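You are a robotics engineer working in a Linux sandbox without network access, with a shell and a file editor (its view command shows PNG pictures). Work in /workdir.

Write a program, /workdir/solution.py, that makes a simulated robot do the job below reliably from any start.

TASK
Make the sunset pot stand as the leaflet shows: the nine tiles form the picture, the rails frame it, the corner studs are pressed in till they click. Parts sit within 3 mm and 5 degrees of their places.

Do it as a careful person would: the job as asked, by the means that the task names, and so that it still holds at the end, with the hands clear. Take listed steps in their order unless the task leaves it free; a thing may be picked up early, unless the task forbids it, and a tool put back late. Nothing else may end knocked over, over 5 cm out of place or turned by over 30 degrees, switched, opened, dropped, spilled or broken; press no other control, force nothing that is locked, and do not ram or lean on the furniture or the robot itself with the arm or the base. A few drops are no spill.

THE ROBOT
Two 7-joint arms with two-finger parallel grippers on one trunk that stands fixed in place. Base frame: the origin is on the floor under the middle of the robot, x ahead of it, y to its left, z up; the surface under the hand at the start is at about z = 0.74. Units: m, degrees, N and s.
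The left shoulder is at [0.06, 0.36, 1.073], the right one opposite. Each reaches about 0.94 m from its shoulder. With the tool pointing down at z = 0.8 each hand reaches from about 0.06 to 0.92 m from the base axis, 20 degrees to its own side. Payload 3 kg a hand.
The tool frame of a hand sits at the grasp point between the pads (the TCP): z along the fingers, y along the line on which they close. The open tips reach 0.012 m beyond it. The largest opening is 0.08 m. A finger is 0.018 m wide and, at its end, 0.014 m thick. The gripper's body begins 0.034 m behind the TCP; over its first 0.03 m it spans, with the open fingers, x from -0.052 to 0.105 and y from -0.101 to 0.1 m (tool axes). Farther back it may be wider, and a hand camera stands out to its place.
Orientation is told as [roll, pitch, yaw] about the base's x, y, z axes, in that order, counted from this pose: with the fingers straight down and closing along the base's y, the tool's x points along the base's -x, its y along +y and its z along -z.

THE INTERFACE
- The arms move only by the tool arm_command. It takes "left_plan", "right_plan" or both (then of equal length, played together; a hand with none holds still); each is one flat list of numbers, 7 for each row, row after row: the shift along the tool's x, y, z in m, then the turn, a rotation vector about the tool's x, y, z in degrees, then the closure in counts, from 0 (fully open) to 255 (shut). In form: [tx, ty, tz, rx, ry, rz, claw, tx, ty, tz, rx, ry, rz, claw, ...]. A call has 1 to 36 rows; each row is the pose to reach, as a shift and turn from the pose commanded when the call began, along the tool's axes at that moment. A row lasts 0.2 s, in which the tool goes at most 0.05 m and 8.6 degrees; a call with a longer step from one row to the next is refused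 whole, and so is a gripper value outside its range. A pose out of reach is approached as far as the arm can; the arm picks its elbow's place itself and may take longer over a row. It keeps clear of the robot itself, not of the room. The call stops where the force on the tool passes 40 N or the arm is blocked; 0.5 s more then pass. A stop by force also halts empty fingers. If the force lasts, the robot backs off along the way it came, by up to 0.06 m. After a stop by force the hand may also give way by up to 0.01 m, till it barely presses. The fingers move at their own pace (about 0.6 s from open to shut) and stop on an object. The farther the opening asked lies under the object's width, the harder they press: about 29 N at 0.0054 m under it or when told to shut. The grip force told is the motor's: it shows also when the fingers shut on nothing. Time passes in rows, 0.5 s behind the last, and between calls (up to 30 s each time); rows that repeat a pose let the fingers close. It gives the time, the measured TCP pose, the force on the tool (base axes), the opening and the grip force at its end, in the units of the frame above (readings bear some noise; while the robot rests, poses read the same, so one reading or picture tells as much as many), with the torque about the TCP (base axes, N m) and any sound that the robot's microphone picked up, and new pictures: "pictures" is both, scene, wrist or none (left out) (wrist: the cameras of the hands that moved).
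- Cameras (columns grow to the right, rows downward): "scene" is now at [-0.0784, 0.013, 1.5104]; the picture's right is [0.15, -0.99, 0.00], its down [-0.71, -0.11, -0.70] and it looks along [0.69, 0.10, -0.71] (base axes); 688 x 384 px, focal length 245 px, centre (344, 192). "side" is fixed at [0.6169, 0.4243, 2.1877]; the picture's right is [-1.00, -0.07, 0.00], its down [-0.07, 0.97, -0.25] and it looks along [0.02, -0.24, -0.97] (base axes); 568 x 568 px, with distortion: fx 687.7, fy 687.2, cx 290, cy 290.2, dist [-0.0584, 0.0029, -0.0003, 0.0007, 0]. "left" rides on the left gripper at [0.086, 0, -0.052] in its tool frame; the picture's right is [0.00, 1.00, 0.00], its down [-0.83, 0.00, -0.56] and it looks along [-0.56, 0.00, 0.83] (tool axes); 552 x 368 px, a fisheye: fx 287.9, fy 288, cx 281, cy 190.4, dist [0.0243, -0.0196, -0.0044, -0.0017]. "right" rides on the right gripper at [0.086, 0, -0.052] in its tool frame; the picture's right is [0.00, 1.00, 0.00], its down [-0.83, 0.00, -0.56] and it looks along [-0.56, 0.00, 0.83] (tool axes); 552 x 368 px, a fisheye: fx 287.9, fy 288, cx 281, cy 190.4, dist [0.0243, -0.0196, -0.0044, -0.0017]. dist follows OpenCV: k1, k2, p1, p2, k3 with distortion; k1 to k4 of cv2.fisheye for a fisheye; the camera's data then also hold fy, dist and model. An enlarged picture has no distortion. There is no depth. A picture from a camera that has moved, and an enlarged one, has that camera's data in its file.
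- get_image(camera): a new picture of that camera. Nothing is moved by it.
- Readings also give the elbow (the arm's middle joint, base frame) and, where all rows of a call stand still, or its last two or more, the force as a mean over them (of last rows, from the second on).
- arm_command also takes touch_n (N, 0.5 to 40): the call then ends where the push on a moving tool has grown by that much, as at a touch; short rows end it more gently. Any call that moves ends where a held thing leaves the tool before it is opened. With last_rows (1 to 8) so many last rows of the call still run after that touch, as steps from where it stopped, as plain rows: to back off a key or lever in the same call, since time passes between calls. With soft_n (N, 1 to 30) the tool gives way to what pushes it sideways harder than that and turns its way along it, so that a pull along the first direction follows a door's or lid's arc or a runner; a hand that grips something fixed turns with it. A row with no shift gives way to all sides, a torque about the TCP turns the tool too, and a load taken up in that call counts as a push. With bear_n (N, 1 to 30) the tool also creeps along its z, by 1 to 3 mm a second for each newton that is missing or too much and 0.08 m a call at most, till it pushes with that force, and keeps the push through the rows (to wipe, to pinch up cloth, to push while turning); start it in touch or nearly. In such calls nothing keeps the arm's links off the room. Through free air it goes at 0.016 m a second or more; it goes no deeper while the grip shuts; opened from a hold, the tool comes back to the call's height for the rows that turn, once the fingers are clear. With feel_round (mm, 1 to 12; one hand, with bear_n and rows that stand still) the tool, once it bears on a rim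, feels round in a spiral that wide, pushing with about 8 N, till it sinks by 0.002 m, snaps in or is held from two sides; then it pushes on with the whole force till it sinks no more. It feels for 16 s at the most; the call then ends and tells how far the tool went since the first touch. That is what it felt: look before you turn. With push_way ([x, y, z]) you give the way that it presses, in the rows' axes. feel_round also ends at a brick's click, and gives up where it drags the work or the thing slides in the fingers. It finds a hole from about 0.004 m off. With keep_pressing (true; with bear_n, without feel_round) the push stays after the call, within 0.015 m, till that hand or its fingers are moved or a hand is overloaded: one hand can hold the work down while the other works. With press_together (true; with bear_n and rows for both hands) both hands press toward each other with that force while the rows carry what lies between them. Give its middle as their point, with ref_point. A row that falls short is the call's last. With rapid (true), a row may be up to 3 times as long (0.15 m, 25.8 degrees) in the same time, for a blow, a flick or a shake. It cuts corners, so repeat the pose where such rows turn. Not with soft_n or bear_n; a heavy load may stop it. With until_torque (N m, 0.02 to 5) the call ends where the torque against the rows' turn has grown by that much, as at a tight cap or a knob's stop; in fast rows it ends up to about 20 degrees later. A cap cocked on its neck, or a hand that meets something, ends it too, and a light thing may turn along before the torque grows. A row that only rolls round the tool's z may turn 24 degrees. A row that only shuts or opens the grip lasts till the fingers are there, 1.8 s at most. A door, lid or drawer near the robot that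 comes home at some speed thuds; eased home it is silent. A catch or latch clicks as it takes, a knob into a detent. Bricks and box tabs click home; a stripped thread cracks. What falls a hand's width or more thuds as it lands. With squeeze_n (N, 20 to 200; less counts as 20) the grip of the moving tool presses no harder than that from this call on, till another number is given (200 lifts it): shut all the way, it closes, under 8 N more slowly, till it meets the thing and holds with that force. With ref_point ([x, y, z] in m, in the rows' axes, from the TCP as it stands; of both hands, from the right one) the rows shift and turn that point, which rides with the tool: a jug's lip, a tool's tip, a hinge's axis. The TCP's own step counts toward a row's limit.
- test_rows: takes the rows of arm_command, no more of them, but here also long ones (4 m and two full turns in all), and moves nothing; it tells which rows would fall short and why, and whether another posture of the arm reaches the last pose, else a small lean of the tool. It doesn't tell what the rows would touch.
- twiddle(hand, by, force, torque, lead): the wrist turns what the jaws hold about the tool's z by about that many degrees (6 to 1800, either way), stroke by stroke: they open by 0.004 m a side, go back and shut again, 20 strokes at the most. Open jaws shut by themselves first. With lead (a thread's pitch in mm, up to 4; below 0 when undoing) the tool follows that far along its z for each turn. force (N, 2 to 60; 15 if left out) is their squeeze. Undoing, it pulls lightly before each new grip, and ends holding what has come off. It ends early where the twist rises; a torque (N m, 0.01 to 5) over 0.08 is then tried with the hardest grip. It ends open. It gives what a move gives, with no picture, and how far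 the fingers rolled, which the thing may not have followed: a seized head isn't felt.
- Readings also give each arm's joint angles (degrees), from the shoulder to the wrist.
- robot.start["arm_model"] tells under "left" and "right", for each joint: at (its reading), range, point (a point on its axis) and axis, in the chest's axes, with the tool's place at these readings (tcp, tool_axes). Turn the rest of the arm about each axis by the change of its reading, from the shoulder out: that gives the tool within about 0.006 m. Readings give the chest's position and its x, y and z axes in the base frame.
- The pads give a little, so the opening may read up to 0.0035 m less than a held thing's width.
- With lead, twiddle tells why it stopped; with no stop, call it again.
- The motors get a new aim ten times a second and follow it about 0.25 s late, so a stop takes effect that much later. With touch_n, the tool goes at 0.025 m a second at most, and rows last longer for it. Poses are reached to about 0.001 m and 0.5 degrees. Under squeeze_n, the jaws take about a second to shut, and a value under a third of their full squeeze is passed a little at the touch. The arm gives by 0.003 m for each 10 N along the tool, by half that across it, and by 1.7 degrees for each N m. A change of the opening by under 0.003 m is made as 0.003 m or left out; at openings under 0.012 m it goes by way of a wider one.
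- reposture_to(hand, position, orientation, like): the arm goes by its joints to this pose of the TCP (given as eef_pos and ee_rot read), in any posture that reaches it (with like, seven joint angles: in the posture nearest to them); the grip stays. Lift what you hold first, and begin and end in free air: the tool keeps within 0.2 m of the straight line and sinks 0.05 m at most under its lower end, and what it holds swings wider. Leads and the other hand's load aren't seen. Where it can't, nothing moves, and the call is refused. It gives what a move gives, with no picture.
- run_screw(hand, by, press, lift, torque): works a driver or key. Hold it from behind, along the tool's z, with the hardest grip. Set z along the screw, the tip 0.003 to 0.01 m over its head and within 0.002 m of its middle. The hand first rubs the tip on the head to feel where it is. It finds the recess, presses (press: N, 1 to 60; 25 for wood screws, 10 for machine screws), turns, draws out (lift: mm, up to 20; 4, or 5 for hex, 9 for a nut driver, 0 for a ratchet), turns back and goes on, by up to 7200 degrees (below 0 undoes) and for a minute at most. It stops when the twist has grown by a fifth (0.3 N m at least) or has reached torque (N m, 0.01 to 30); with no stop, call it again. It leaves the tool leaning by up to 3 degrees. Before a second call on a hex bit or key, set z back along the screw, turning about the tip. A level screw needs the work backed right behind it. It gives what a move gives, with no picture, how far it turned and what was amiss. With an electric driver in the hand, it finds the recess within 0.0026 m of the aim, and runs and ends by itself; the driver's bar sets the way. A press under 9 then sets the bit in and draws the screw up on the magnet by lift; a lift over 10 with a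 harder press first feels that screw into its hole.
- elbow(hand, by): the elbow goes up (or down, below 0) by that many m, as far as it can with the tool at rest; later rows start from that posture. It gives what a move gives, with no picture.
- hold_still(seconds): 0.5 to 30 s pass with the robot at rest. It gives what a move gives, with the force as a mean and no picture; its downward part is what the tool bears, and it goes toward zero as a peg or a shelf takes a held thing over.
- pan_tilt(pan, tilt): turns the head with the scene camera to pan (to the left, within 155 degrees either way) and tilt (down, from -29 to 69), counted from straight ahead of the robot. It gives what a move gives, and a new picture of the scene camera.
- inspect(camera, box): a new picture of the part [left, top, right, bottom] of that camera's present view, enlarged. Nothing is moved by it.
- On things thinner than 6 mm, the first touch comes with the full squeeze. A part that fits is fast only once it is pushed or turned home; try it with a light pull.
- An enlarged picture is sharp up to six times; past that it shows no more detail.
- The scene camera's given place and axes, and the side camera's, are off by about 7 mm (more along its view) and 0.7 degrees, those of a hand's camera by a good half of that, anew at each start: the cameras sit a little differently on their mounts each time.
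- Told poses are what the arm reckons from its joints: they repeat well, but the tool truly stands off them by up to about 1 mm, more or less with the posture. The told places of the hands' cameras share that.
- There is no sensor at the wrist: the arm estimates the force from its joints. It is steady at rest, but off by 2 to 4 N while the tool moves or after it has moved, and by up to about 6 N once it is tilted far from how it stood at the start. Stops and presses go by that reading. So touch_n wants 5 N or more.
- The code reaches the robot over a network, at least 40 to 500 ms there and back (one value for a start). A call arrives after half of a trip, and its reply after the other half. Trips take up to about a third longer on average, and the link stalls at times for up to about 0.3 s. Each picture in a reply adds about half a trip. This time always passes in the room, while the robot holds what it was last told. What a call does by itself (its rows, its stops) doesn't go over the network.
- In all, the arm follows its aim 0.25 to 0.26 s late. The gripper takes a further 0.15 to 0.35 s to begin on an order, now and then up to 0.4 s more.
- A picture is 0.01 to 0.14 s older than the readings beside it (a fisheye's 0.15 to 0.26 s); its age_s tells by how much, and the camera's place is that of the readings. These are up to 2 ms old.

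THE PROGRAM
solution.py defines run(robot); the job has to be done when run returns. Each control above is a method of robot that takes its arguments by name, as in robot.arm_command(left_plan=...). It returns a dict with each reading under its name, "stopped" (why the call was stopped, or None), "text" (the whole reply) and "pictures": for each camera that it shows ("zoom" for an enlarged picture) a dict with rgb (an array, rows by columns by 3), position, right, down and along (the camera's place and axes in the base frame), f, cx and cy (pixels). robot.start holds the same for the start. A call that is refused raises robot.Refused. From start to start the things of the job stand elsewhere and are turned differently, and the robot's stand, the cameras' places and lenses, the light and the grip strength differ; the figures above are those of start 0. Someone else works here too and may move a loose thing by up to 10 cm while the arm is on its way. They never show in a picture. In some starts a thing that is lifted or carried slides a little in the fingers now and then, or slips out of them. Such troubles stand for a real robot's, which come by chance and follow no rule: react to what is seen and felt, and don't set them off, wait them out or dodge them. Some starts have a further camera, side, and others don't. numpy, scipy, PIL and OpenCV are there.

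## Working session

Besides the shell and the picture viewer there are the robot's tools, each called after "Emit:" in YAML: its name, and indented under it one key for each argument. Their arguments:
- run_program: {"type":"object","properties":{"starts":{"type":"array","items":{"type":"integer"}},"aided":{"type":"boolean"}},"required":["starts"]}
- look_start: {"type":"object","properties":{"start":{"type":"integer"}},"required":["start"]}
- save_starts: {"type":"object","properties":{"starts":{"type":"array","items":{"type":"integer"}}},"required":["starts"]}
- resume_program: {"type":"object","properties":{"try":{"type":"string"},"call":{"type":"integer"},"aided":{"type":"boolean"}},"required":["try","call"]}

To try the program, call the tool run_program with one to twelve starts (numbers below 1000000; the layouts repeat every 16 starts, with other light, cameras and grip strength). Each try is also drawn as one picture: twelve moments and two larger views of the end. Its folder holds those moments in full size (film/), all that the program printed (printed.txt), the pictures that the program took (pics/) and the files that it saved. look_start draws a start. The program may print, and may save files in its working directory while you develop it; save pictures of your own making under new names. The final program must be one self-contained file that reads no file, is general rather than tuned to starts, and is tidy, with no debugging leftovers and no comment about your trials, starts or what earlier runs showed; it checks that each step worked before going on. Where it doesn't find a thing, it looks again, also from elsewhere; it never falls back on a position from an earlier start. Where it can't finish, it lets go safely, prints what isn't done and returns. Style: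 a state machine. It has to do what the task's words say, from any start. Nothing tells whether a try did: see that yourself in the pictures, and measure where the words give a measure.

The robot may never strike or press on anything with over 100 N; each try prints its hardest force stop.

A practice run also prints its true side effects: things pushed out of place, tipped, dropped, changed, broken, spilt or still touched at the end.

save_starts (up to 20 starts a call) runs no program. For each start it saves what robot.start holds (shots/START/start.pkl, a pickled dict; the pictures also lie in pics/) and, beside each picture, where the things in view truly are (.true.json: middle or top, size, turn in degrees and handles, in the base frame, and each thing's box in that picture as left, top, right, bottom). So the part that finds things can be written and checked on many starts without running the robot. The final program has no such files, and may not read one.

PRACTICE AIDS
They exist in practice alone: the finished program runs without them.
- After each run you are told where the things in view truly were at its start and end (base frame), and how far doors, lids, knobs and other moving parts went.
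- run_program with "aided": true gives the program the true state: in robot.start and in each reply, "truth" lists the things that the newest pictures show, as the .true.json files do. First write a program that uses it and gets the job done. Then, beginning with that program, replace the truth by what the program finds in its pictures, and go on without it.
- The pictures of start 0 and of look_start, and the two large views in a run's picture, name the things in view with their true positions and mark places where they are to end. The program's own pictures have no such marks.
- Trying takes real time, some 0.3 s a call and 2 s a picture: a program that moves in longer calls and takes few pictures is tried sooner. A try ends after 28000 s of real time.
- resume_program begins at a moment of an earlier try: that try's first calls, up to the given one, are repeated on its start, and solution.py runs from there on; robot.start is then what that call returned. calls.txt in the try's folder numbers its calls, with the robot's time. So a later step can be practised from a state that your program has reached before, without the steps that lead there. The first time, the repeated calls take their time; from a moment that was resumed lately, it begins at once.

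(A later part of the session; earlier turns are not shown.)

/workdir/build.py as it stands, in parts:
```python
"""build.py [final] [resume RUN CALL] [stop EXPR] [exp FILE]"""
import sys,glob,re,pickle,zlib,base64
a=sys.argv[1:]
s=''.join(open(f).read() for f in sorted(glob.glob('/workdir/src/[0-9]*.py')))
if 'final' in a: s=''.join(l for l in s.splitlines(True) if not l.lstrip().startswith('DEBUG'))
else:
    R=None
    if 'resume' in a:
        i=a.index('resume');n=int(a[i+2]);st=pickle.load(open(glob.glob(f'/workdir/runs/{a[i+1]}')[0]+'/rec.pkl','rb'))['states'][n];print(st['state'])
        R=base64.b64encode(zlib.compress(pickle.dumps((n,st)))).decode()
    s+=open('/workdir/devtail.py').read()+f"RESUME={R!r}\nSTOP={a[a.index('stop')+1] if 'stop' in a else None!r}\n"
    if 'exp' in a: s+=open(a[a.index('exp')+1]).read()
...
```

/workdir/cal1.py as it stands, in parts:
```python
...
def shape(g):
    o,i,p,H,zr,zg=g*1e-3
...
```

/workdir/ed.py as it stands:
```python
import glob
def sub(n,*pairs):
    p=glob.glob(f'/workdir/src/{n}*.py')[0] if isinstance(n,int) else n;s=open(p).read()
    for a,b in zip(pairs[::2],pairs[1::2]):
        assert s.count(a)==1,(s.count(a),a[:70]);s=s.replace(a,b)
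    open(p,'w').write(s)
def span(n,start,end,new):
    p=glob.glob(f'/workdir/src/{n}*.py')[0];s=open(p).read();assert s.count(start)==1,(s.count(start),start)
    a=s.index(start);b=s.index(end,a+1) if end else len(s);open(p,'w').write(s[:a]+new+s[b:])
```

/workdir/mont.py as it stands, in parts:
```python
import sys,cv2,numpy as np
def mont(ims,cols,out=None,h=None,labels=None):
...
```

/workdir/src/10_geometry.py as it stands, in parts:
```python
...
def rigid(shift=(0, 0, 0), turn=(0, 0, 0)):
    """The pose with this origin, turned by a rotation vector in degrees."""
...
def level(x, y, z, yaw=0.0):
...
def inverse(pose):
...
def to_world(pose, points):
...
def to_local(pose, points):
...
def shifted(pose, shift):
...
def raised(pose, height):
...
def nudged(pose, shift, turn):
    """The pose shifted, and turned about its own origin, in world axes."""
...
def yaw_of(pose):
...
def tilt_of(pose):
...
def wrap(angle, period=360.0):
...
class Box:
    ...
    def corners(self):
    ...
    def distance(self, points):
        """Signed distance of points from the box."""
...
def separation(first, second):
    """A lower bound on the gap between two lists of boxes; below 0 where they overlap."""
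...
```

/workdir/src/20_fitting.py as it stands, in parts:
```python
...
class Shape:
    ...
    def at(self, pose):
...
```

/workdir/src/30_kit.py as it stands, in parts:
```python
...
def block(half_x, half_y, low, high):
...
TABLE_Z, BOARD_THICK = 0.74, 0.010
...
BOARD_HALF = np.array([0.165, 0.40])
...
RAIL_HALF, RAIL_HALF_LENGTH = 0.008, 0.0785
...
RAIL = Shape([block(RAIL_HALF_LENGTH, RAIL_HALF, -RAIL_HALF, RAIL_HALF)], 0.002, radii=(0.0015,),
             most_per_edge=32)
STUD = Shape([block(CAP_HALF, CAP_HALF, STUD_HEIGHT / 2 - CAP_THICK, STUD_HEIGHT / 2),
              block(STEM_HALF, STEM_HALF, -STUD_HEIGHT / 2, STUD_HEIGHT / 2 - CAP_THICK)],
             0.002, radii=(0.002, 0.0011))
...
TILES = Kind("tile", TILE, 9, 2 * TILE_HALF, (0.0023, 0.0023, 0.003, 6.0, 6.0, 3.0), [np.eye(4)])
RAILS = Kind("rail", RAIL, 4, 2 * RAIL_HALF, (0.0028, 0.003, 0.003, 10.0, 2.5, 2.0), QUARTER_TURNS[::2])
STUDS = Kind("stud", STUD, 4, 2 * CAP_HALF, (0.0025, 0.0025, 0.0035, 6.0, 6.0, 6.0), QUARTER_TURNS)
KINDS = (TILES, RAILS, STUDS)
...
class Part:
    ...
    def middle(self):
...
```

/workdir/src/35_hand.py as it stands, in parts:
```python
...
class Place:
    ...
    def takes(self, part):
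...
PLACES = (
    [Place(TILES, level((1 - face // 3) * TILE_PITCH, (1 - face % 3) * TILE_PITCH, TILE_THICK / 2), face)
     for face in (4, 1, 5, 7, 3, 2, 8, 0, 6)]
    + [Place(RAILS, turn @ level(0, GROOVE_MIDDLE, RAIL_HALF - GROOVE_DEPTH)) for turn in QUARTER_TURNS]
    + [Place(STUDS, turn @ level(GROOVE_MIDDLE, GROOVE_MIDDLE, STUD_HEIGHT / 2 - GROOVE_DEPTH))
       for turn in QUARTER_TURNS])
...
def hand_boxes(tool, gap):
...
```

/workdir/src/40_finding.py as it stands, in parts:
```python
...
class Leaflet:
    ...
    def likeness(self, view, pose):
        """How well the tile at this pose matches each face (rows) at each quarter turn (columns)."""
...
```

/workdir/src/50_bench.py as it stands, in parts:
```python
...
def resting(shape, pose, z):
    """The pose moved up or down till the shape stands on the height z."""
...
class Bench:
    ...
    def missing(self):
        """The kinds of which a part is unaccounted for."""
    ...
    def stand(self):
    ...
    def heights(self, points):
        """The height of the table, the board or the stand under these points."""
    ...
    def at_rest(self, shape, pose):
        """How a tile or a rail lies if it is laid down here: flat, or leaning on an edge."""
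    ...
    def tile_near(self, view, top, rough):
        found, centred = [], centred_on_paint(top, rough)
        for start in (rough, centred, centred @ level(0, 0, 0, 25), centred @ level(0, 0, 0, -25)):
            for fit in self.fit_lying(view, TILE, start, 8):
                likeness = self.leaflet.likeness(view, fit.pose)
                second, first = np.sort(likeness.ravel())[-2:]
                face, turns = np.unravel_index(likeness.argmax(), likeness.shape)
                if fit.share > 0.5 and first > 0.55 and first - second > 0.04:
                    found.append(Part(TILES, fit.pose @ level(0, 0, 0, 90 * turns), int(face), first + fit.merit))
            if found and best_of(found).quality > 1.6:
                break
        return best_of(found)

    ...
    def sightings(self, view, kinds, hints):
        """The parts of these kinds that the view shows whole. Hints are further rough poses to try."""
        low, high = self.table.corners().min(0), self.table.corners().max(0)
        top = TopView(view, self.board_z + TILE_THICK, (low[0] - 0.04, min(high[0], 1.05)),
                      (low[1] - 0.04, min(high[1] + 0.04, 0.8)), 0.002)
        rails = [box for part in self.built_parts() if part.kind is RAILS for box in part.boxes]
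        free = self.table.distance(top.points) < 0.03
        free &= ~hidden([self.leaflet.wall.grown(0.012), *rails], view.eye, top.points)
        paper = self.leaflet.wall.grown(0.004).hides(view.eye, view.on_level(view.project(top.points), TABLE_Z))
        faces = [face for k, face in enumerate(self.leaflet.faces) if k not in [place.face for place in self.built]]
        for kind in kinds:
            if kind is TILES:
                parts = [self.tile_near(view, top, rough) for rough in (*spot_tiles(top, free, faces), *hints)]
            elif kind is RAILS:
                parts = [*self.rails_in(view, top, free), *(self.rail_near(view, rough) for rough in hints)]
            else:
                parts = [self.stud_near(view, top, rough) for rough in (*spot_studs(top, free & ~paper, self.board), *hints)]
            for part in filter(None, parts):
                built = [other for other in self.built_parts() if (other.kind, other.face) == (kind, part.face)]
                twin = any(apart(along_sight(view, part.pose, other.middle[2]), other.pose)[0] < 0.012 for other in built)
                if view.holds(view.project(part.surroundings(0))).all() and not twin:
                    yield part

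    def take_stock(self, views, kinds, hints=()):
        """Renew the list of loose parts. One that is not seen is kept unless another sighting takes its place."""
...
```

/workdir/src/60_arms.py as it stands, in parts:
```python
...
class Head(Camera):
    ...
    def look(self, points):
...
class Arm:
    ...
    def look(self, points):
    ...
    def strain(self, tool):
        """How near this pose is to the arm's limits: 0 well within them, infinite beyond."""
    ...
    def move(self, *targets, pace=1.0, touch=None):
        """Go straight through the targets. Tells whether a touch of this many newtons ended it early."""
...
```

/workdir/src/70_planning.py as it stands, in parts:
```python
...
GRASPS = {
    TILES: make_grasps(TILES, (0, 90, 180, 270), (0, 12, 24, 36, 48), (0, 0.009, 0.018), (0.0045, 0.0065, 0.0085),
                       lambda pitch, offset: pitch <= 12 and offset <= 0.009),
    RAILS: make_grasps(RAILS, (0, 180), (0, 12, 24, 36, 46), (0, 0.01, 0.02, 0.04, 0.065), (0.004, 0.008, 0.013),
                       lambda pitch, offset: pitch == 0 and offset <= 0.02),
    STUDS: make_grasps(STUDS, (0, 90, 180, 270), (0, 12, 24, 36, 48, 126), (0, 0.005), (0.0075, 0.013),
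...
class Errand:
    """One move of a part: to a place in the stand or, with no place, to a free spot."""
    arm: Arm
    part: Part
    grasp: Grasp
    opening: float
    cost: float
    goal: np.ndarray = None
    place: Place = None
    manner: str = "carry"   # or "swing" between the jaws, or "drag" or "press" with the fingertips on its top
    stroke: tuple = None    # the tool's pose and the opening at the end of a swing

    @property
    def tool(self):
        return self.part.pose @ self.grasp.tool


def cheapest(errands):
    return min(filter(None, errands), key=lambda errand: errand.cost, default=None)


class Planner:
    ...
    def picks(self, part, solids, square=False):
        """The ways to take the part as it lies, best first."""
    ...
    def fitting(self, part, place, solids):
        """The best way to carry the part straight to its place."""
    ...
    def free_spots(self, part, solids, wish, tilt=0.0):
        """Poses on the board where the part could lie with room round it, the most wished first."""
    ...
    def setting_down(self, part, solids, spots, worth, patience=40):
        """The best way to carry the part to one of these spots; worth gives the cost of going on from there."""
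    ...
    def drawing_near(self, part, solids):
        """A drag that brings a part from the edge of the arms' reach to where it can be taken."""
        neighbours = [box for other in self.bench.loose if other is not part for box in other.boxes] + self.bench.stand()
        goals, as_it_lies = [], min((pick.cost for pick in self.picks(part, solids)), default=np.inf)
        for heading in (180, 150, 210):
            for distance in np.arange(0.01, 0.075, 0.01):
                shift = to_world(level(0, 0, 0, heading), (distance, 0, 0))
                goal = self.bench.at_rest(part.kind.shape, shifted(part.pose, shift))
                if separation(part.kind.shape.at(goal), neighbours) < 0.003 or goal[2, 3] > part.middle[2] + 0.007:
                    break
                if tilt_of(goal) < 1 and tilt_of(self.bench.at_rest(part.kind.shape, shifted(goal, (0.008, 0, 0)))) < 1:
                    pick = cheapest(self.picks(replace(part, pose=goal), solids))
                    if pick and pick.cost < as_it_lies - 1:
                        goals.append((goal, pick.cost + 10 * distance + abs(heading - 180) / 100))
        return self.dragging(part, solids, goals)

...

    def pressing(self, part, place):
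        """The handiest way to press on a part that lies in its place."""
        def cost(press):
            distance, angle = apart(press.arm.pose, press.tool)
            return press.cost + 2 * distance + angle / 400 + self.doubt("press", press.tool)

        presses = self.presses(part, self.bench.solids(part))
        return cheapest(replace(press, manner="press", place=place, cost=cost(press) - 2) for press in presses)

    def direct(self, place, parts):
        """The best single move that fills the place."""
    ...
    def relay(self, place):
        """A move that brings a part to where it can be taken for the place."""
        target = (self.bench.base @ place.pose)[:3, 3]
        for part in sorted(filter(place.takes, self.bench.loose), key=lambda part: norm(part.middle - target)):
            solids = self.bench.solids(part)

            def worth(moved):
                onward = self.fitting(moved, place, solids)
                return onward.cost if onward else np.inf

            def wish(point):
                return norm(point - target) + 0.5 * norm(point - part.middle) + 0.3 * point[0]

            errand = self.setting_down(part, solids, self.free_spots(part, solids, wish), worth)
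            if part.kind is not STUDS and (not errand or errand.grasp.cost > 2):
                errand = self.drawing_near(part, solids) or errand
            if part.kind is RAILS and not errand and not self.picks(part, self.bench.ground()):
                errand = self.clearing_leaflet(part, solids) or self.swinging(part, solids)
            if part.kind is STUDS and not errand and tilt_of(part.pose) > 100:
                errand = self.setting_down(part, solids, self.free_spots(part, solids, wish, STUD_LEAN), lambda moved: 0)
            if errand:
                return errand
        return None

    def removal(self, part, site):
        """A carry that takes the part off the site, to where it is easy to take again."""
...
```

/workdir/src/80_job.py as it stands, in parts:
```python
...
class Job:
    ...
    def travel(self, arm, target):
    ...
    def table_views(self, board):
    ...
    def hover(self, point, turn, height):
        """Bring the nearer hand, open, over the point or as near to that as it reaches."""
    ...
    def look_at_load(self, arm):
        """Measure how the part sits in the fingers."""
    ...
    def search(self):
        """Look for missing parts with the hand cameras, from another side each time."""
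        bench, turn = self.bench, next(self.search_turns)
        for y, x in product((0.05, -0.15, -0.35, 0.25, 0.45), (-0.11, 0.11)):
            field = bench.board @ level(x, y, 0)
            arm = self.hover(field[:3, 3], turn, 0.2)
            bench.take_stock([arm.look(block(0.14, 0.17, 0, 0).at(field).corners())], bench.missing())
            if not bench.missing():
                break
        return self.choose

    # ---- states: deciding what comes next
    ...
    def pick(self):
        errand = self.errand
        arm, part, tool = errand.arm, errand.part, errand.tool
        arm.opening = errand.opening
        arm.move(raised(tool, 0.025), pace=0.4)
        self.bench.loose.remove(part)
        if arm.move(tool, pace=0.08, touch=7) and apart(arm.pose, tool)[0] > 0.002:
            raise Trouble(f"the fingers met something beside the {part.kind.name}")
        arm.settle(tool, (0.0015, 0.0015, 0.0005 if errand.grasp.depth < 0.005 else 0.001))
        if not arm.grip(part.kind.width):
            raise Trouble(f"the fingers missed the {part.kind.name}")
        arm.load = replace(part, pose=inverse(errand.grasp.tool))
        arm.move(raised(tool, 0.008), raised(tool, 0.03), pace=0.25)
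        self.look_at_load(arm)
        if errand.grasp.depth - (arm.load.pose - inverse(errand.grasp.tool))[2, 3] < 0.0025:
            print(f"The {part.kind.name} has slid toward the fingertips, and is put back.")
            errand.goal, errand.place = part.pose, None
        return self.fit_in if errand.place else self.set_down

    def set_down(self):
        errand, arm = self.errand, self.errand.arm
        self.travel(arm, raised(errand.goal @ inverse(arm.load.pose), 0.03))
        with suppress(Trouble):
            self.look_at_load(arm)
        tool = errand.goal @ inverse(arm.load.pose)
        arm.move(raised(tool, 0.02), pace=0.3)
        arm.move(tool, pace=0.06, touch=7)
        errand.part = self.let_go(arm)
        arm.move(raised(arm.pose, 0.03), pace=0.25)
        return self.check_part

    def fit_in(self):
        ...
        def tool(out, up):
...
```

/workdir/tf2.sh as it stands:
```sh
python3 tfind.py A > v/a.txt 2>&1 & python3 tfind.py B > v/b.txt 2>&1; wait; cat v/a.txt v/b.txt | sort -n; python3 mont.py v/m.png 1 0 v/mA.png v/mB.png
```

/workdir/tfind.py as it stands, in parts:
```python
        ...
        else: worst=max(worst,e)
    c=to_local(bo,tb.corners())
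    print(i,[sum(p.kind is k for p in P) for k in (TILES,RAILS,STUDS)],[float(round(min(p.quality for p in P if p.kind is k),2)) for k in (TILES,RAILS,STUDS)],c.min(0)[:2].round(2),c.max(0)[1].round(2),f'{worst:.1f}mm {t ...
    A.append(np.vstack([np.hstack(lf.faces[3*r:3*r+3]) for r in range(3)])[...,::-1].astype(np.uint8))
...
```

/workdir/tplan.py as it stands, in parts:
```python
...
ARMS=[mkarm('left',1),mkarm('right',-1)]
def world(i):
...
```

```bash
cd /workdir && python3 - <<'E'
from ed import *
sub(50,'''                if fit.share > 0.5 and first > 0.55 and first - second > 0.04:
                    found.append(Part(TILES, fit.pose @ level(0, 0, 0, 90 * turns), int(face), first + fit.merit))
''','''                if fit.share > 0.5 and first > 0.7 and first - second > 0.04:
                    found.append(Part(TILES, fit.pose @ level(0, 0, 0, 90 * turns), int(face), first + fit.merit))
''')
sub('/workdir/tfind.py',"    c=to_local(bo,tb.corners())\n","    c=to_local(bo,tb.corners());msg.append(round(float(min(max(lf.likeness(v,p.pose)[p.face,0] for v in V) for p in P if p.kind is TILES)),2))\n")
E
time bash tf2.sh; cat surveys.py
```

```text
0 [9, 4, 4] [1.53, 0.71, 0.97] [-0.22 -0.46] 0.63 2.1mm 17s [0.92]
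1 [9, 4, 3] [1.57, 0.72, 1.05] [-0.22 -0.46] 0.62 1.3mm 15s ['corner stud[0.552, -0.1] e110 y-39 t-72', 0.88]
2 [9, 4, 4] [1.55, 0.72, 0.86] [-0.22 -0.46] 0.63 1.1mm 19s [0.92]
20 [9, 4, 4] [1.64, 0.68, 0.94] [-0.22 -0.46] 0.62 0.7mm 15s [0.94]
21 [9, 4, 4] [1.61, 0.77, 0.97] [-0.22 -0.45] 0.63 0.5mm 14s [0.93]
22 [9, 4, 4] [1.6, 0.7, 0.99] [-0.22 -0.45] 0.62 0.4mm 15s [0.9]
23 [9, 4, 4] [1.6, 0.61, 1.01] [-0.22 -0.46] 0.62 0.8mm 15s ['shore tile[0.814, 0.518] e2 y4 t-2', 0.86]
24 [9, 4, 4] [1.48, 0.66, 0.95] [-0.22 -0.46] 0.63 1.3mm 16s [0.85]
25 [9, 4, 4] [1.6, 0.65, 0.96] [-0.22 -0.45] 0.62 1.1mm 17s [0.92]
27 [9, 4, 4] [1.55, 0.59, 0.91] [-0.22 -0.46] 0.63 0.6mm 18s [0.88]
28 [9, 4, 4] [1.58, 0.61, 0.82] [-0.22 -0.46] 0.63 0.7mm 18s [0.92]
29 [9, 4, 4] [1.62, 0.71, 1.0] [-0.22 -0.46] 0.62 0.5mm 17s [0.92]
30 [9, 4, 4] [1.53, 0.6, 0.94] [-0.22 -0.46] 0.62 1.9mm 18s [0.92]
31 [9, 4, 4] [1.61, 0.73, 0.98] [-0.22 -0.46] 0.62 1.1mm 16s [0.89]
33 [9, 4, 4] [1.45, 0.66, 1.03] [-0.22 -0.46] 0.63 1.1mm 15s [0.88]
34 [9, 4, 4] [1.57, 0.73, 0.89] [-0.22 -0.45] 0.63 1.1mm 15s [0.93]
35 [9, 4, 4] [1.54, 0.71, 0.92] [-0.22 -0.46] 0.63 0.7mm 17s [0.9]
36 [9, 4, 4] [1.58, 0.66, 0.88] [-0.22 -0.46] 0.62 2.3mm 16s ['sail tile[0.655, 0.528] e3 y0 t0', 0.93]
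38 [9, 4, 4] [1.57, 0.68, 0.97] [-0.22 -0.46] 0.63 1.1mm 15s [0.92]
40 [9, 4, 4] [1.38, 0.63, 0.97] [-0.22 -0.45] 0.62 0.7mm 18s [0.79]
42 [9, 4, 4] [1.64, 0.73, 0.97] [-0.22 -0.46] 0.62 0.9mm 15s [0.91]
44 [9, 4, 4] [1.57, 0.61, 0.9] [-0.22 -0.46] 0.62 0.7mm 17s [0.93]
45 [9, 4, 4] [1.54, 0.68, 0.92] [-0.22 -0.48] 0.63 1.0mm 17s [0.93]
46 [9, 4, 4] [1.62, 0.68, 1.0] [-0.22 -0.46] 0.62 0.7mm 15s [0.9]
47 [9, 4, 4] [1.45, 0.69, 0.95] [-0.22 -0.46] 0.62 1.1mm 17s [0.89]
51 [9, 4, 4] [1.54, 0.64, 0.89] [-0.22 -0.45] 0.61 0.7mm 16s [0.92]
"""first head surveys of all runs: name -> (whole, table views, leaflet view, base view, home)"""
from dev import *
def surveys(only=None):
    out={}
    for D in sorted(glob.glob('runs/0*_start*')):
        i=int(D.split('start')[1]);n=D.split('/')[1]
        if only and i not in only: continue
        try:
            if n[:3] in('006','007'):
                L=[l['pic'] for l in pickle.load(open(D+'/log.pkl','rb'))[:6]];P=(L[0],L[1:4],L[4],L[5])
            else:
                R=Run(n)
                if R.resume: continue
                idx=[k for k in range(min(45,len(R.log))) if R.log[k][0]=='inspect' and R.log[k][1]['camera']=='scene'];w=[k for k in range(12) if R.log[k][0]=='pan_tilt'][0]
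                P=(R.pic(w),[R.pic(k) for k in idx[2:5]],R.pic(idx[5]),R.pic(idx[1]))
            out[i]=P
        except Exception as e: pass
    return out
if __name__=='__main__':
    S=surveys();pickle.dump(S,open('v/surveys.pkl','wb'));print(sorted(S))
real	3m33.035s
user	6m33.366s
sys	0m2.033s
```

```bash
cd /workdir && python3 - <<'E'
from ed import *
sub(50,'min(high[0], 1.05)','min(high[0], 1.08)')
sub(70,'''    def pressing(self, part, place):''','''    def raking(self, part):
        """A stroke with a sloping rail, held by its end, that draws a part from beyond reach to the board's edge."""
        bench, errands = self.bench, []
        lying, low = inverse(bench.board) @ part.pose, 0.004 - BOARD_THICK
        far, _, top = to_world(lying, part.kind.shape.corners).max(0)
        near = BOARD_HALF[0] + part.kind.width - 0.003
        for rail in (other for other in bench.loose if other.kind is RAILS and other is not part and far > near):
            solids = bench.solids(rail)
            for pick, turn, slope in product(self.picks(rail, solids), RAILS.alike, (35, 30, 25, 20)):
                lead = (top - low) / np.tan(np.radians(slope))
                blade = rigid((lead, lying[1, 3], low), (0, slope, 0)) @ level(-RAIL_HALF_LENGTH, 0, RAIL_HALF) @ turn
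                first, last = (bench.board @ shifted(blade, (x, 0, 0)) for x in (far + 0.006, near))
                tools = first @ pick.grasp.tool, last @ pick.grasp.tool
                cost = pick.cost + sum(map(pick.arm.strain, tools)) - slope / 3
                hands = [box for tool in tools for box in hand_boxes(tool, pick.opening)]
                if cost < np.inf and separation(RAIL.at(first) + hands, solids) > 0:
                    errands.append(replace(pick, cost=cost, goal=rail.pose, stroke=(first, last)))
        return cheapest(errands)

    def pressing(self, part, place):''',
'''            if errand:
                return errand
        return None

    def removal''','''            errand = errand or self.raking(part)
            if errand:
                return errand
        return None

    def removal''',
"for heading in (180, 150, 210):","for heading in (180, 150, 210, 90, 270):",
"    stroke: tuple = None    # the tool's pose and the opening at the end of a swing\n",
"    stroke: tuple = None    # of a swing, the tool's last pose and opening; of a carried rail, where it rakes from and to\n")
sub(80,'''        bench, turn = self.bench, next(self.search_turns)
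        for y, x in product((0.05, -0.15, -0.35, 0.25, 0.45), (-0.11, 0.11)):
            field = bench.board @ level(x, y, 0)
            arm = self.hover(field[:3, 3], turn, 0.2)
            bench.take_stock([arm.look(block(0.14, 0.17, 0, 0).at(field).corners())], bench.missing())
            if not bench.missing():
                break
''','''        bench, turn = self.bench, next(self.search_turns)
        bench.take_stock(self.table_views(bench.board @ level(0.1, 0.06, 0)), bench.missing())
        for y, x in product((0.05, -0.15, -0.35, 0.25, 0.45), (-0.11, 0.11)):
            if not bench.missing():
                break
            field = bench.board @ level(x, y, 0)
            arm = self.hover(field[:3, 3], turn, 0.2)
            bench.take_stock([arm.look(block(0.14, 0.17, 0, 0).at(field).corners())], bench.missing())
''','''"""Look for missing parts with the hand cameras, from another side each time."""''','''"""Look for missing parts farther out, then with the hand cameras, from another side each time."""''',
'''            errand.goal, errand.place = part.pose, None
        return self.fit_in if errand.place else self.set_down
''','''            errand.goal, errand.place, errand.stroke = part.pose, None, None
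        return self.fit_in if errand.place else self.rake if errand.stroke else self.set_down

    def rake(self):
        """Lower the end of the rail in the hand behind a far part, and draw that nearer."""
        arm = self.errand.arm
        first, last = self.errand.stroke
        self.travel(arm, raised(first @ inverse(arm.load.pose), 0.04))
        self.look_at_load(arm)
        arm.move(first @ inverse(arm.load.pose), last @ inverse(arm.load.pose), pace=0.08, touch=7)
        arm.move(raised(arm.pose, 0.03), pace=0.25)
        return self.set_down
''',
'''        arm.move(raised(arm.pose, 0.03), pace=0.25)
        return self.check_part
''','''        arm.move(raised(arm.pose, 0.03), pace=0.25)
        return self.survey if errand.stroke else self.check_part
''')
E
cat tplan.py; sed -n 1,200p runs/020_start143/calls.txt | sed -n 100,118p | cut -c1-150
```

```text
from dev import *
import sys,time
NAMES='gull cloud flock shore sail sun bow stern wave'.split()
def mkarm(n,s):
    a=Arm.__new__(Arm);a.name,a.side=n,s;a.shoulder=np.array([.06,.36*s,1.073])
    a.skew=np.zeros(3);a.link=Link.__new__(Link);a.link.readings={n+'_eef_pos':[.42,.48*s,1],n+'_ee_rot':[0,0,0]};return a
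ARMS=[mkarm('left',1),mkarm('right',-1)]
def world(i):
    tp,th,bo,wp,wh,B,parts=pickle.load(open(f'v/bench{i if i!=10 else 0}.pkl','rb'))
    lf=Leaflet.__new__(Leaflet);lf.wall=Box(wp,wh);be=Bench(Box(tp,th),bo,lf,B)
    for t in truth(i):
        k={'tile':TILES,'rail':RAILS,'stud':STUDS}[t['name'].split()[1]];pose=level(*t['centre'],t['yaw']+90*(k is TILES))
        if t['tilt']>2 and not(k is RAILS and t['tilt']==90):
            c=[nudged(pose,(0,0,0),t['tilt']*np.array([np.cos(a),np.sin(a),0])) for a in np.radians(range(0,360,3))]
            pose=max(c,key=lambda p:separation(k.shape.at(p),be.ground()))
            if k is STUDS: pose=min((p for n,p,f in parts if n=='stud'),key=lambda p:norm(p[:3,3]-t['centre']))
        be.loose.append(Part(k,pose,NAMES.index(t['name'].split()[0]) if k is TILES else None))
    for n,p,f in parts:
        if n=='stud' and p[0,3]<.93 and all(norm(p[:3,3]-q.middle)>.025 for q in be.loose) and len(be.loose)<17: be.loose.append(Part(STUDS,p))
    return be
def d(e):
    t=e.part.pose@e.grasp.tool
    return f"{e.arm.name[0]}{norm(lean_of(t)):.0f}/{e.grasp.depth*1e3:.0f}/{e.cost:.1f}"

def plan(be,verbose=False):
    j=Job.__new__(Job);j.bench=be;j.arms=ARMS;j.planner=Planner(be,ARMS);j.home=be.base.copy();out=[];worst=0
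    for k in range(45):
        t=time.time()
        try: st=j.choose()
        except Trouble as e: out.append('FAIL '+str(e)+str([(p.middle,round(tilt_of(p.pose))) for p in be.loose if p.kind is be.open_places()[0].kind]));break
        worst=max(worst,time.time()-t)
        if st==j.inspect: break
        if st==j.fetch_base: be.base=j.site;continue
        e=j.errand
        if e.place: e.part.pose=e.goal;be.build_in(e.place,e.part)
        if not e.place or e.cost>3.3: out.append(e.part.kind.name[0]+{'carry':':','drag':'~'}.get(e.manner,'*')+d(e)+'>'*(not e.place))
        if verbose: print(e.manner,e.opening,e.stroke and e.stroke[1],e.tool[:3,3],e.arm.posture(e.tool),yaw_of(e.part.pose),e.part.kind.name,e.part.middle,d(e),e.place or e.goal[:3,3])
        e.part.pose=e.goal
    else: out.append('LOOP')
    return f'{worst:.0f}s '+' '.join(out)
if __name__=='__main__':
  for i in map(int,sys.argv[1:]) if sys.argv[1:] else range(16):
    t0=time.time();o=plan(world(i));print(i,f'{time.time()-t0:.0f}s',o,flush=True)
100 202.3 s arm_command
101 203.6 s arm_command
102 203.8 s inspect
103 209.2 s arm_command
104 209.4 s inspect
105 211.3 s arm_command
106 213.2 s arm_command
107 217.1 s arm_command
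108 218.7 s arm_command
109 220.0 s arm_command
110 224.8 s arm_command
111 227.3 s arm_command
112 229.1 s reposture_to
113 229.3 s inspect
114 229.7 s inspect
115 230.0 s inspect
116 230.3 s inspect
117 251.3 s arm_command
118 251.5 s inspect
```

```bash
cd /workdir && cat > tmove.py <<'E'
from tplan import *
def one(be,part):
    """can this part be brought to its place, others lying about?"""
    pl=Planner(be,ARMS);place=next(p for p in PLACES if p.takes(part));out=[]
    be.loose=[p for p in be.loose if p is part or not place.takes(p) or p.kind is RAILS]
    if part.kind is RAILS: place=copy(place);place.takes=lambda p:p is part
    for k in range(10):
        if pl.direct(place,[part]): return True,out
        e=pl.relay(place)
        if not e: return False,out
        if e.manner=='carry' and e.stroke:
            l=inverse(be.board)@part.pose;y=round(yaw_of(l)/90)*90 if part.kind is not RAILS else 90
            part.pose=be.board@level(BOARD_HALF[0]+part.kind.width/2+.0003,l[1,3],l[2,3],y);out.append(f'rake{tilt_of(e.stroke[0]):.0f}')
        else: part.pose=e.goal;out.append(e.manner)
    return False,out
if __name__=='__main__':
  rng=np.random.default_rng(int(sys.argv[1]));kind=KINDS[int(sys.argv[2])];N=far=bad=0
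  for it in range(int(sys.argv[3])):
    i=it%16
    if it<16: globals().setdefault('WW',{})[i]=world(i)
    be=copy(WW[i]);be.loose=[replace(p) for p in be.loose]
    c=[p for p in be.loose if p.kind is kind];part=c[rng.integers(len(c))]
    for _ in range(20):
        a=rng.uniform(0,6.28);pose=nudged(part.pose,rng.uniform(.05,.1)*np.array([np.cos(a),np.sin(a),0]),(0,0,rng.uniform(-20,20)))
        pose=be.at_rest(kind.shape,pose) if kind is not STUDS else resting(STUD,pose,be.heights(pose[None,:3,3])[0])
        if separation(kind.shape.at(pose),[b for p in be.loose if p is not part for b in p.boxes]+[be.leaflet.wall]+be.stand())>.003 and be.table.distance(to_world(pose,kind.shape.corners)*(1,1,0)+(0,0,.735)).max()<0: break
    else: continue
    part.pose=pose;N+=1
    if pose[0,3]<.85 and abs(pose[1,3])<.55: continue
    far+=1;j=Job.__new__(Job);j.bench=be;j.home=be.base;be.base=j.site
    be.loose=[p for p in be.loose if p is part or separation(p.boxes,be.stand())>0]
    ok,out=one(be,part);bad+=not ok
    if not ok or any('rake' in o for o in out): print('OK  ' if ok else 'FAIL',i,(pose[:3,3]*1000).round(),round(wrap(yaw_of(pose),90 if kind is not RAILS else 180)),round(tilt_of(pose)),out,'by',round(be.board[1,3],2),flush=True)
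  print(N,far,bad)
E
(python3 tmove.py 1 0 500 > v/a.txt 2>&1 & python3 tmove.py 2 0 500 > v/b.txt 2>&1; wait); cat v/a.txt v/b.txt | sort
```

```text
491 138 10
497 125 8
FAIL 0 [954. 315. 745.] -31 0 [] by 0.05
FAIL 0 [957. 293. 745.] -33 0 [] by 0.05
FAIL 0 [989. 351. 745.] -38 0 [] by 0.05
FAIL 12 [955. 251. 745.] -9 0 [] by 0.05
FAIL 5 [944. 173. 745.] -5 0 [] by -0.05
FAIL 5 [965. 343. 745.] -19 0 [] by -0.05
FAIL 5 [971. 335. 745.] -37 0 [] by -0.05
FAIL 5 [974. 375. 745.] -26 0 [] by -0.05
FAIL 5 [977. 387. 745.] -6 0 [] by -0.05
FAIL 7 [1007.  420.  745.] -28 0 [] by 0.1
FAIL 7 [1025.  433.  745.] -17 0 [] by 0.1
FAIL 8 [1017.  381.  745.] -14 0 [] by 0.05
FAIL 9 [1001.  378.  745.] -38 0 [] by 0.05
FAIL 9 [1011.  370.  745.] -37 0 [] by 0.05
FAIL 9 [981. 433. 745.] -20 0 [] by 0.05
FAIL 9 [986. 312. 745.] 43 0 [] by 0.05
FAIL 9 [988. 381. 745.] 39 0 [] by 0.05
FAIL 9 [989. 340. 745.] -29 0 [] by 0.05
OK   1 [953. 474. 745.] 4 0 ['rake35', 'drag', 'carry'] by 0.15
OK   1 [961. 354. 745.] -10 0 ['rake35', 'drag', 'carry'] by 0.15
OK   1 [981. 381. 745.] -9 0 ['rake30', 'carry'] by 0.15
OK   12 [958. 342. 745.] 32 0 ['rake30', 'carry'] by 0.05
OK   12 [959. 365. 745.] -39 0 ['rake30', 'carry'] by 0.05
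OK   12 [995. 343. 745.] 33 0 ['rake20', 'carry'] by 0.05
OK   12 [999. 410. 745.] -42 0 ['rake20', 'carry'] by 0.05
OK   13 [951. 497. 745.] 26 0 ['rake30', 'carry'] by 0.1
OK   13 [953. 517. 745.] -29 0 ['rake30', 'drag'] by 0.1
OK   13 [957. 378. 745.] 30 0 ['rake35', 'carry'] by 0.1
OK   15 [950. 479. 745.] 42 0 ['rake30', 'drag', 'drag', 'carry'] by 0.15
OK   15 [971. 496. 745.] -33 0 ['rake25', 'drag', 'carry'] by 0.15
OK   15 [991. 371. 745.] 22 0 ['rake25', 'carry'] by 0.15
OK   2 [1002.  263.  745.] -6 0 ['rake20', 'carry'] by -0.05
OK   2 [952. 331. 745.] -22 0 ['rake25', 'carry'] by -0.05
OK   2 [992. 259. 745.] -18 0 ['rake20', 'carry'] by -0.05
OK   3 [1001.  405.  745.] 17 0 ['rake20', 'carry'] by 0.05
OK   3 [956. 243. 745.] 2 0 ['rake35', 'carry'] by 0.05
OK   3 [983. 362. 745.] 29 0 ['rake25', 'carry'] by 0.05
OK   4 [946. 427. 745.] -30 0 ['rake35', 'drag', 'carry'] by 0.1
OK   4 [949. 529. 745.] -41 0 ['rake30', 'drag', 'carry'] by 0.1
OK   4 [955. 409. 745.] -17 0 ['rake35', 'drag', 'carry'] by 0.1
OK   4 [958. 399. 745.] 19 0 ['rake35', 'drag', 'carry'] by 0.1
OK   4 [961. 402. 745.] 17 0 ['rake30', 'drag', 'carry'] by 0.1
OK   4 [971. 392. 745.] -16 0 ['rake30', 'carry'] by 0.1
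OK   4 [981. 518. 745.] -42 0 ['rake20', 'drag'] by 0.1
OK   4 [994. 431. 745.] 40 0 ['rake20', 'drag', 'carry'] by 0.1
OK   7 [931. 530. 745.] -19 0 ['rake30', 'drag', 'carry'] by 0.1
OK   7 [950. 511. 745.] -30 0 ['rake25', 'drag', 'carry'] by 0.1
OK   7 [961. 342. 745.] 34 0 ['rake30', 'carry'] by 0.1
OK   7 [972. 399. 745.] -12 0 ['rake30', 'drag', 'carry'] by 0.1
OK   7 [984. 373. 745.] -23 0 ['rake25', 'carry'] by 0.1
OK   8 [962. 473. 745.] 8 0 ['rake30', 'drag'] by 0.05
OK   8 [966. 468. 745.] -22 0 ['rake30', 'carry'] by 0.05
OK   8 [971. 315. 745.] -26 0 ['rake30', 'carry'] by 0.05
OK   8 [977. 460. 745.] 11 0 ['rake30', 'carry'] by 0.05
OK   8 [989. 436. 745.] -17 0 ['rake25', 'carry'] by 0.05
OK   8 [990. 344. 745.] -2 0 ['rake25', 'drag', 'carry'] by 0.05
OK   9 [965. 334. 745.] 40 0 ['rake20', 'carry'] by 0.05
OK   9 [973. 340. 745.] -40 0 ['rake20', 'carry'] by 0.05
OK   9 [974. 300. 745.] 41 0 ['rake20', 'drag', 'carry'] by 0.05
```

```bash
cd /workdir && python3 - <<'E'
from ed import *
span(70,'    def raking(self, part):','    def pressing(self','''    def rake_strokes(self, part):
        """By arm and grasp, the cost and the ends of a stroke with a sloping rail that draws the part to the board."""
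        board, strokes = self.bench.board, {}
        lying, low = inverse(board) @ part.pose, 0.004 - BOARD_THICK
        far, _, top = to_world(lying, part.kind.shape.corners).max(0)
        near = BOARD_HALF[0] + part.kind.width - 0.003
        for slope, arm, grasp in product((18, 22, 26, 30, 35), self.arms, GRASPS[RAILS] if far > near + 0.006 else ()):
            lead = (top - low) / np.tan(np.radians(slope))
            half_turn = RAILS.alike[int(grasp.tool[0, 3] > 0)]
            blade = rigid((lead, lying[1, 3], low), (0, slope, 0)) @ level(-RAIL_HALF_LENGTH, 0, RAIL_HALF) @ half_turn
            ends = [board @ shifted(blade, (x, 0, 0)) for x in (far + 0.004, near)]
            cost = sum(arm.strain(end @ grasp.tool) for end in ends) - slope / 3
            if cost < np.inf and separation(RAIL.at(ends[0]) + hand_boxes(ends[0] @ grasp.tool, RAILS.width),
                                            self.bench.solids()) > 0:
                strokes[arm, grasp] = cost, ends
        return strokes

    def raking(self, part):
        """A rake of a part that lies beyond reach, or a carry of a rail to where it can be taken for that."""
        strokes = self.rake_strokes(part)
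        rails = [other for other in self.bench.loose if other.kind is RAILS and other is not part and strokes]

        def with_rail(rail, solids):
            picks = ((pick, *strokes[pick.arm, pick.grasp]) for pick in self.picks(rail, solids)
                     if (pick.arm, pick.grasp) in strokes)
            return cheapest(replace(pick, cost=pick.cost + cost, goal=rail.pose, stroke=ends) for pick, cost, ends in picks)

        def handed_over(rail, solids):
            spots = self.free_spots(rail, solids, lambda point: norm(point[:2] - (0.7, 0.3 * part.middle[1])))
            return self.setting_down(rail, solids, spots, lambda moved: cost_of(with_rail(moved, solids)), patience=20)

        return (cheapest(with_rail(rail, self.bench.solids(rail)) for rail in rails)
                or next(filter(None, (handed_over(rail, self.bench.solids(rail)) for rail in rails)), None))

''')
sub(70,'''def cheapest(errands):
    return min(filter(None, errands), key=lambda errand: errand.cost, default=None)
''','''def cost_of(errand):
    return errand.cost if errand else np.inf


def cheapest(errands):
    return min(filter(None, errands), key=cost_of, default=None)
''','''                onward = self.fitting(moved, place, solids)
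                return onward.cost if onward else np.inf
''','''                return cost_of(self.fitting(moved, place, solids))
''',
"goals, as_it_lies = [], min((pick.cost for pick in self.picks(part, solids)), default=np.inf)","goals, as_it_lies = [], cost_of(cheapest(self.picks(part, solids)))")
E
time (python3 tmove.py 1 0 500 > v/a.txt 2>&1 & python3 tmove.py 2 0 500 > v/b.txt 2>&1; wait); cat v/a.txt v/b.txt | sort | grep -v "^OK.*\['rake"
```

```text
491 138 3
497 125 4
FAIL 0 [954. 315. 745.] -31 0 ['carry'] by 0.05
FAIL 0 [957. 293. 745.] -33 0 ['carry'] by 0.05
FAIL 0 [989. 351. 745.] -38 0 ['carry'] by 0.05
FAIL 12 [955. 251. 745.] -9 0 [] by 0.05
FAIL 7 [1025.  433.  745.] -17 0 [] by 0.1
FAIL 7 [931. 530. 745.] -19 0 [] by 0.1
FAIL 8 [1017.  381.  745.] -14 0 ['rake18'] by 0.05
real	5m56.052s
user	9m57.293s
sys	0m0.480s
```

```bash
cd /workdir && python3 - <<'E'
from ed import *
sub(70,'far > near + 0.006','far > near + 0.0045')
sub('/workdir/tmove.py',"else: part.pose=e.goal;out.append(e.manner)","else: e.part.pose=e.goal;out.append(e.manner+' rail'*(e.part is not part))")
E
python3 build.py resume 020_start143 102 stop "sum(' recover' in l for l in open('out.txt'))>5 or len(j.bench.built)>0"
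```

```text
choose
2321 lines
```

Emit:
resume_program:
  try: "020_start143"
  call: 102

```text
start 143: the program ran to its end; ended at 487 s after 112 calls; force stops 0; side effects: none; picture: runs/021_start143/film.png
truly, at the start (base frame, m): gull tile middle [0.625, 0.577, 0.751], turned -31.0 degrees; cloud tile middle [0.889, 0.529, 0.755], turned -42.0 degrees; flock tile middle [0.759, 0.591, 0.745], turned 132.0 degrees; shore tile middle [0.676, 0.438, 0.755], turned 103.0 degrees; sail tile middle [0.932, 0.428, 0.751], turned 40.0 degrees; sun tile middle [0.783, 0.32, 0.755], turned 101.0 degrees; bow tile middle [0.831, 0.438, 0.755], turned 104.0 degrees; stern tile middle [0.587, 0.3, 0.755], turned -169.0 degrees; wave tile middle [0.577, 0.394, 0.754], turned -40.0 degrees; frame rail middle [0.795, -0.01, 0.758], turned 0.0 degrees; frame rail middle [0.702, -0.063, 0.758], turned -5.0 degrees; frame rail middle [0.795, -0.114, 0.758], turned 0.0 degrees; frame rail middle [0.795, -0.166, 0.758], turned 0.0 degrees; corner stud middle [0.597, 0.014, 0.763], turned 92.0 degrees; corner stud middle [0.815, -0.213, 0.763], turned 2.0 degrees; corner stud middle [0.752, -0.246, 0.763], turned -123.0 degrees
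truly, at the end (base frame, m): gull tile middle [0.625, 0.577, 0.751], turned -31.0 degrees; cloud tile middle [0.889, 0.529, 0.755], turned -42.0 degrees; flock tile middle [0.759, 0.591, 0.745], turned 132.0 degrees; shore tile middle [0.676, 0.438, 0.755], turned 103.0 degrees; sail tile middle [0.686, 0.15, 0.769], turned -90.0 degrees; sun tile middle [0.783, 0.32, 0.755], turned 101.0 degrees; bow tile middle [0.831, 0.438, 0.755], turned 104.0 degrees; stern tile middle [0.612, 0.32, 0.755], turned 180.0 degrees; wave tile middle [0.576, 0.394, 0.754], turned -40.0 degrees; frame rail middle [0.795, -0.01, 0.758], turned 0.0 degrees; frame rail middle [0.702, -0.063, 0.758], turned -5.0 degrees; frame rail middle [0.796, -0.115, 0.758], turned 0.0 degrees; frame rail middle [0.795, -0.166, 0.758], turned 0.0 degrees; corner stud middle [0.598, -0.168, 0.763], turned 90.0 degrees; corner stud middle [0.815, -0.213, 0.763], turned 2.0 degrees; corner stud middle [0.752, -0.246, 0.763], turned -123.0 degrees
In the step drag: the fingertips did not meet the tile.
```

```bash
cd /workdir && cut -c1-190 runs/021_start143/out.txt | grep -v "check_part\|choose"
```

```text
[105] t=204 real=3 sight drag left tile 4 at [932.36 428.19 750.95] tilt 10 lean 32 depth 0 open 0.000 cost 3.8 -> [897.72 448.19 754.71]
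    part #0 d [-0.57 -0.06  0.41] r [-0.04  0.48 -0.14] s 0.93 w 0.97 m 0.78 n 72
[107] t=210 real=6 drag 
>>> In the step drag: the fingertips did not meet the tile.
[110] t=218 real=11 recover 
[112] t=221 real=13 survey 
    base #1 d [0.4  0.49 0.  ] r [0. 0. 0.] s 0.94 w 0.93 m 0.71 n 709
[119] t=230 real=41 sight drag left tile 4 at [931.79 428.13 751.36] tilt 10 lean 32 depth 0 open 0.000 cost 4.5 -> [901.79 428.13 754.71]
    part #2 d [-1.64  0.26  0.03] r [-0.01 -0.02  0.22] s 0.04 w 0.00 m 0.02 n 72
[122] t=262 real=54 find_again 
[123] t=262 real=59 sight carry left rail None at [ 795.12 -114.34  757.71] tilt 0 lean 46 depth 0.013 open 0.024 cost -1.1 -> [ 795.12 -114.34  757.71]
    part #3 d [-0.14 -0.13  0.29] r [-0.17  0.11  0.07] s 1.00 w 1.00 m 0.78 n 98
[125] t=271 real=63 pick 
    look_at_load #4 d [0.52 0.1  0.49] r [-0.02  0.4   0.05] s 1.00 w 1.00 m 0.88 n 58
[130] t=278 real=71 rake 
    look_at_load #5 d [ 0.01 -0.04  0.04] r [ 0.02 -0.05 -0.03] s 1.00 w 1.00 m 0.85 n 58
[135] t=292 real=90 set_down 
    look_at_load #6 d [ 0.61 -0.02 -0.41] r [ 0.    0.47 -0.01] s 1.00 w 1.00 m 0.90 n 58
[141] t=304 real=102 survey 
    base #7 d [0.01 0.09 0.  ] r [0. 0. 0.] s 0.93 w 0.93 m 0.71 n 709
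[148] t=315 real=132 sight carry left rail None at [ 795.83 -114.44  757.71] tilt 0 lean 46 depth 0.013 open 0.024 cost -2.8 -> [ 795.83 -114.44  757.71]
    part #8 d [ 0.04 -0.06  0.39] r [-1.03 -0.01  0.05] s 0.98 w 1.00 m 0.77 n 100
[151] t=346 real=147 pick 
    look_at_load #9 d [-0.51 -0.02 -0.41] r [ 0.03 -0.16 -0.03] s 1.00 w 1.00 m 0.89 n 62
[156] t=354 real=154 rake 
    look_at_load #10 d [-0.24 -0.03  0.13] r [ 0.01  0.06 -0.02] s 0.97 w 0.96 m 0.84 n 62
[161] t=367 real=170 set_down 
    look_at_load #11 d [ 1.03  0.   -0.77] r [-0.01  0.77  0.01] s 0.91 w 0.90 m 0.80 n 58
[167] t=378 real=183 survey 
    base #12 d [0.02 0.02 0.  ] r [0. 0. 0.] s 0.94 w 0.94 m 0.71 n 709
[173] t=386 real=214 sight drag left tile 4 at [945.97 410.07 744.71] tilt 0 lean 32 depth 0 open 0.000 cost 7.4 -> [945.97 400.07 744.71]
    part #13 d [-0.51 -0.55  0.26] r [ 0.08 -0.12 -1.49] s 0.97 w 0.97 m 0.84 n 91
[176] t=420 real=231 drag 
    ! 179 stopped in row 10 (left hand): the force on the tool changed by as much as was asked; the  None
    press [0.9288, 0.3993, 0.7653] [-0.8, -1.6, 5.6] None
    part #14 d [ 0.18 -0.89  0.48] r [ 0.   -0.03 -0.1 ] s 0.92 w 0.91 m 0.80 n 91
[183] t=434 real=244 sight carry left tile 4 at [946.15 399.18 745.19] tilt 0 lean 36 depth 0.0085 open 0.066 cost 3.7 -> [707.21 339.47 754.71]
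    part #15 d [ 0.44 -0.08  0.34] r [ 0.35 -0.28 -0.05] s 0.91 w 0.94 m 0.80 n 127
[185] t=439 real=247 pick 
    look_at_load #16 d [-0.38 -0.07  0.3 ] r [ 0.06 -0.56 -0.3 ] s 0.96 w 0.93 m 0.82 n 72
[190] t=447 real=253 set_down 
    look_at_load #17 d [-0.15 -0.06  0.11] r [-0.09 -0.35  0.12] s 0.92 w 0.93 m 0.75 n 72
    part #18 d [-0.13  0.02 -0.08] r [0.21 0.16 0.39] s 0.95 w 0.94 m 0.80 n 91
[198] t=459 real=266 sight carry left tile 4 at [707.13 339.16 754.97] tilt 0 lean 0 depth 0.0085 open 0.066 cost 0.2 -> the middle tile
    part #19 d [ 0.04 -0.14 -0.07] r [-0.61 -0.41  0.04] s 0.98 w 0.94 m 0.83 n 127
[200] t=463 real=269 pick 
    look_at_load #20 d [-0.02  0.03 -0.04] r [ 0.08  0.38 -0.1 ] s 1.00 w 1.00 m 0.82 n 109
[205] t=471 real=277 fit_in 
    base #21 d [-0.48 -0.59 -0.08] r [ 0.    0.   -0.28] s 0.80 w 0.64 m 0.60 n 288
    look_at_load #22 d [ 0.03 -0.06  0.01] r [ 0.11  0.1  -0.08] s 0.97 w 0.89 m 0.80 n 109
    off [ 0.12 -0.35  0.41] [ 0.05 -0.22  0.07] [-0.5, -0.3, 3.9] 0.0
[214] t=487 real=294 check_stand 
```

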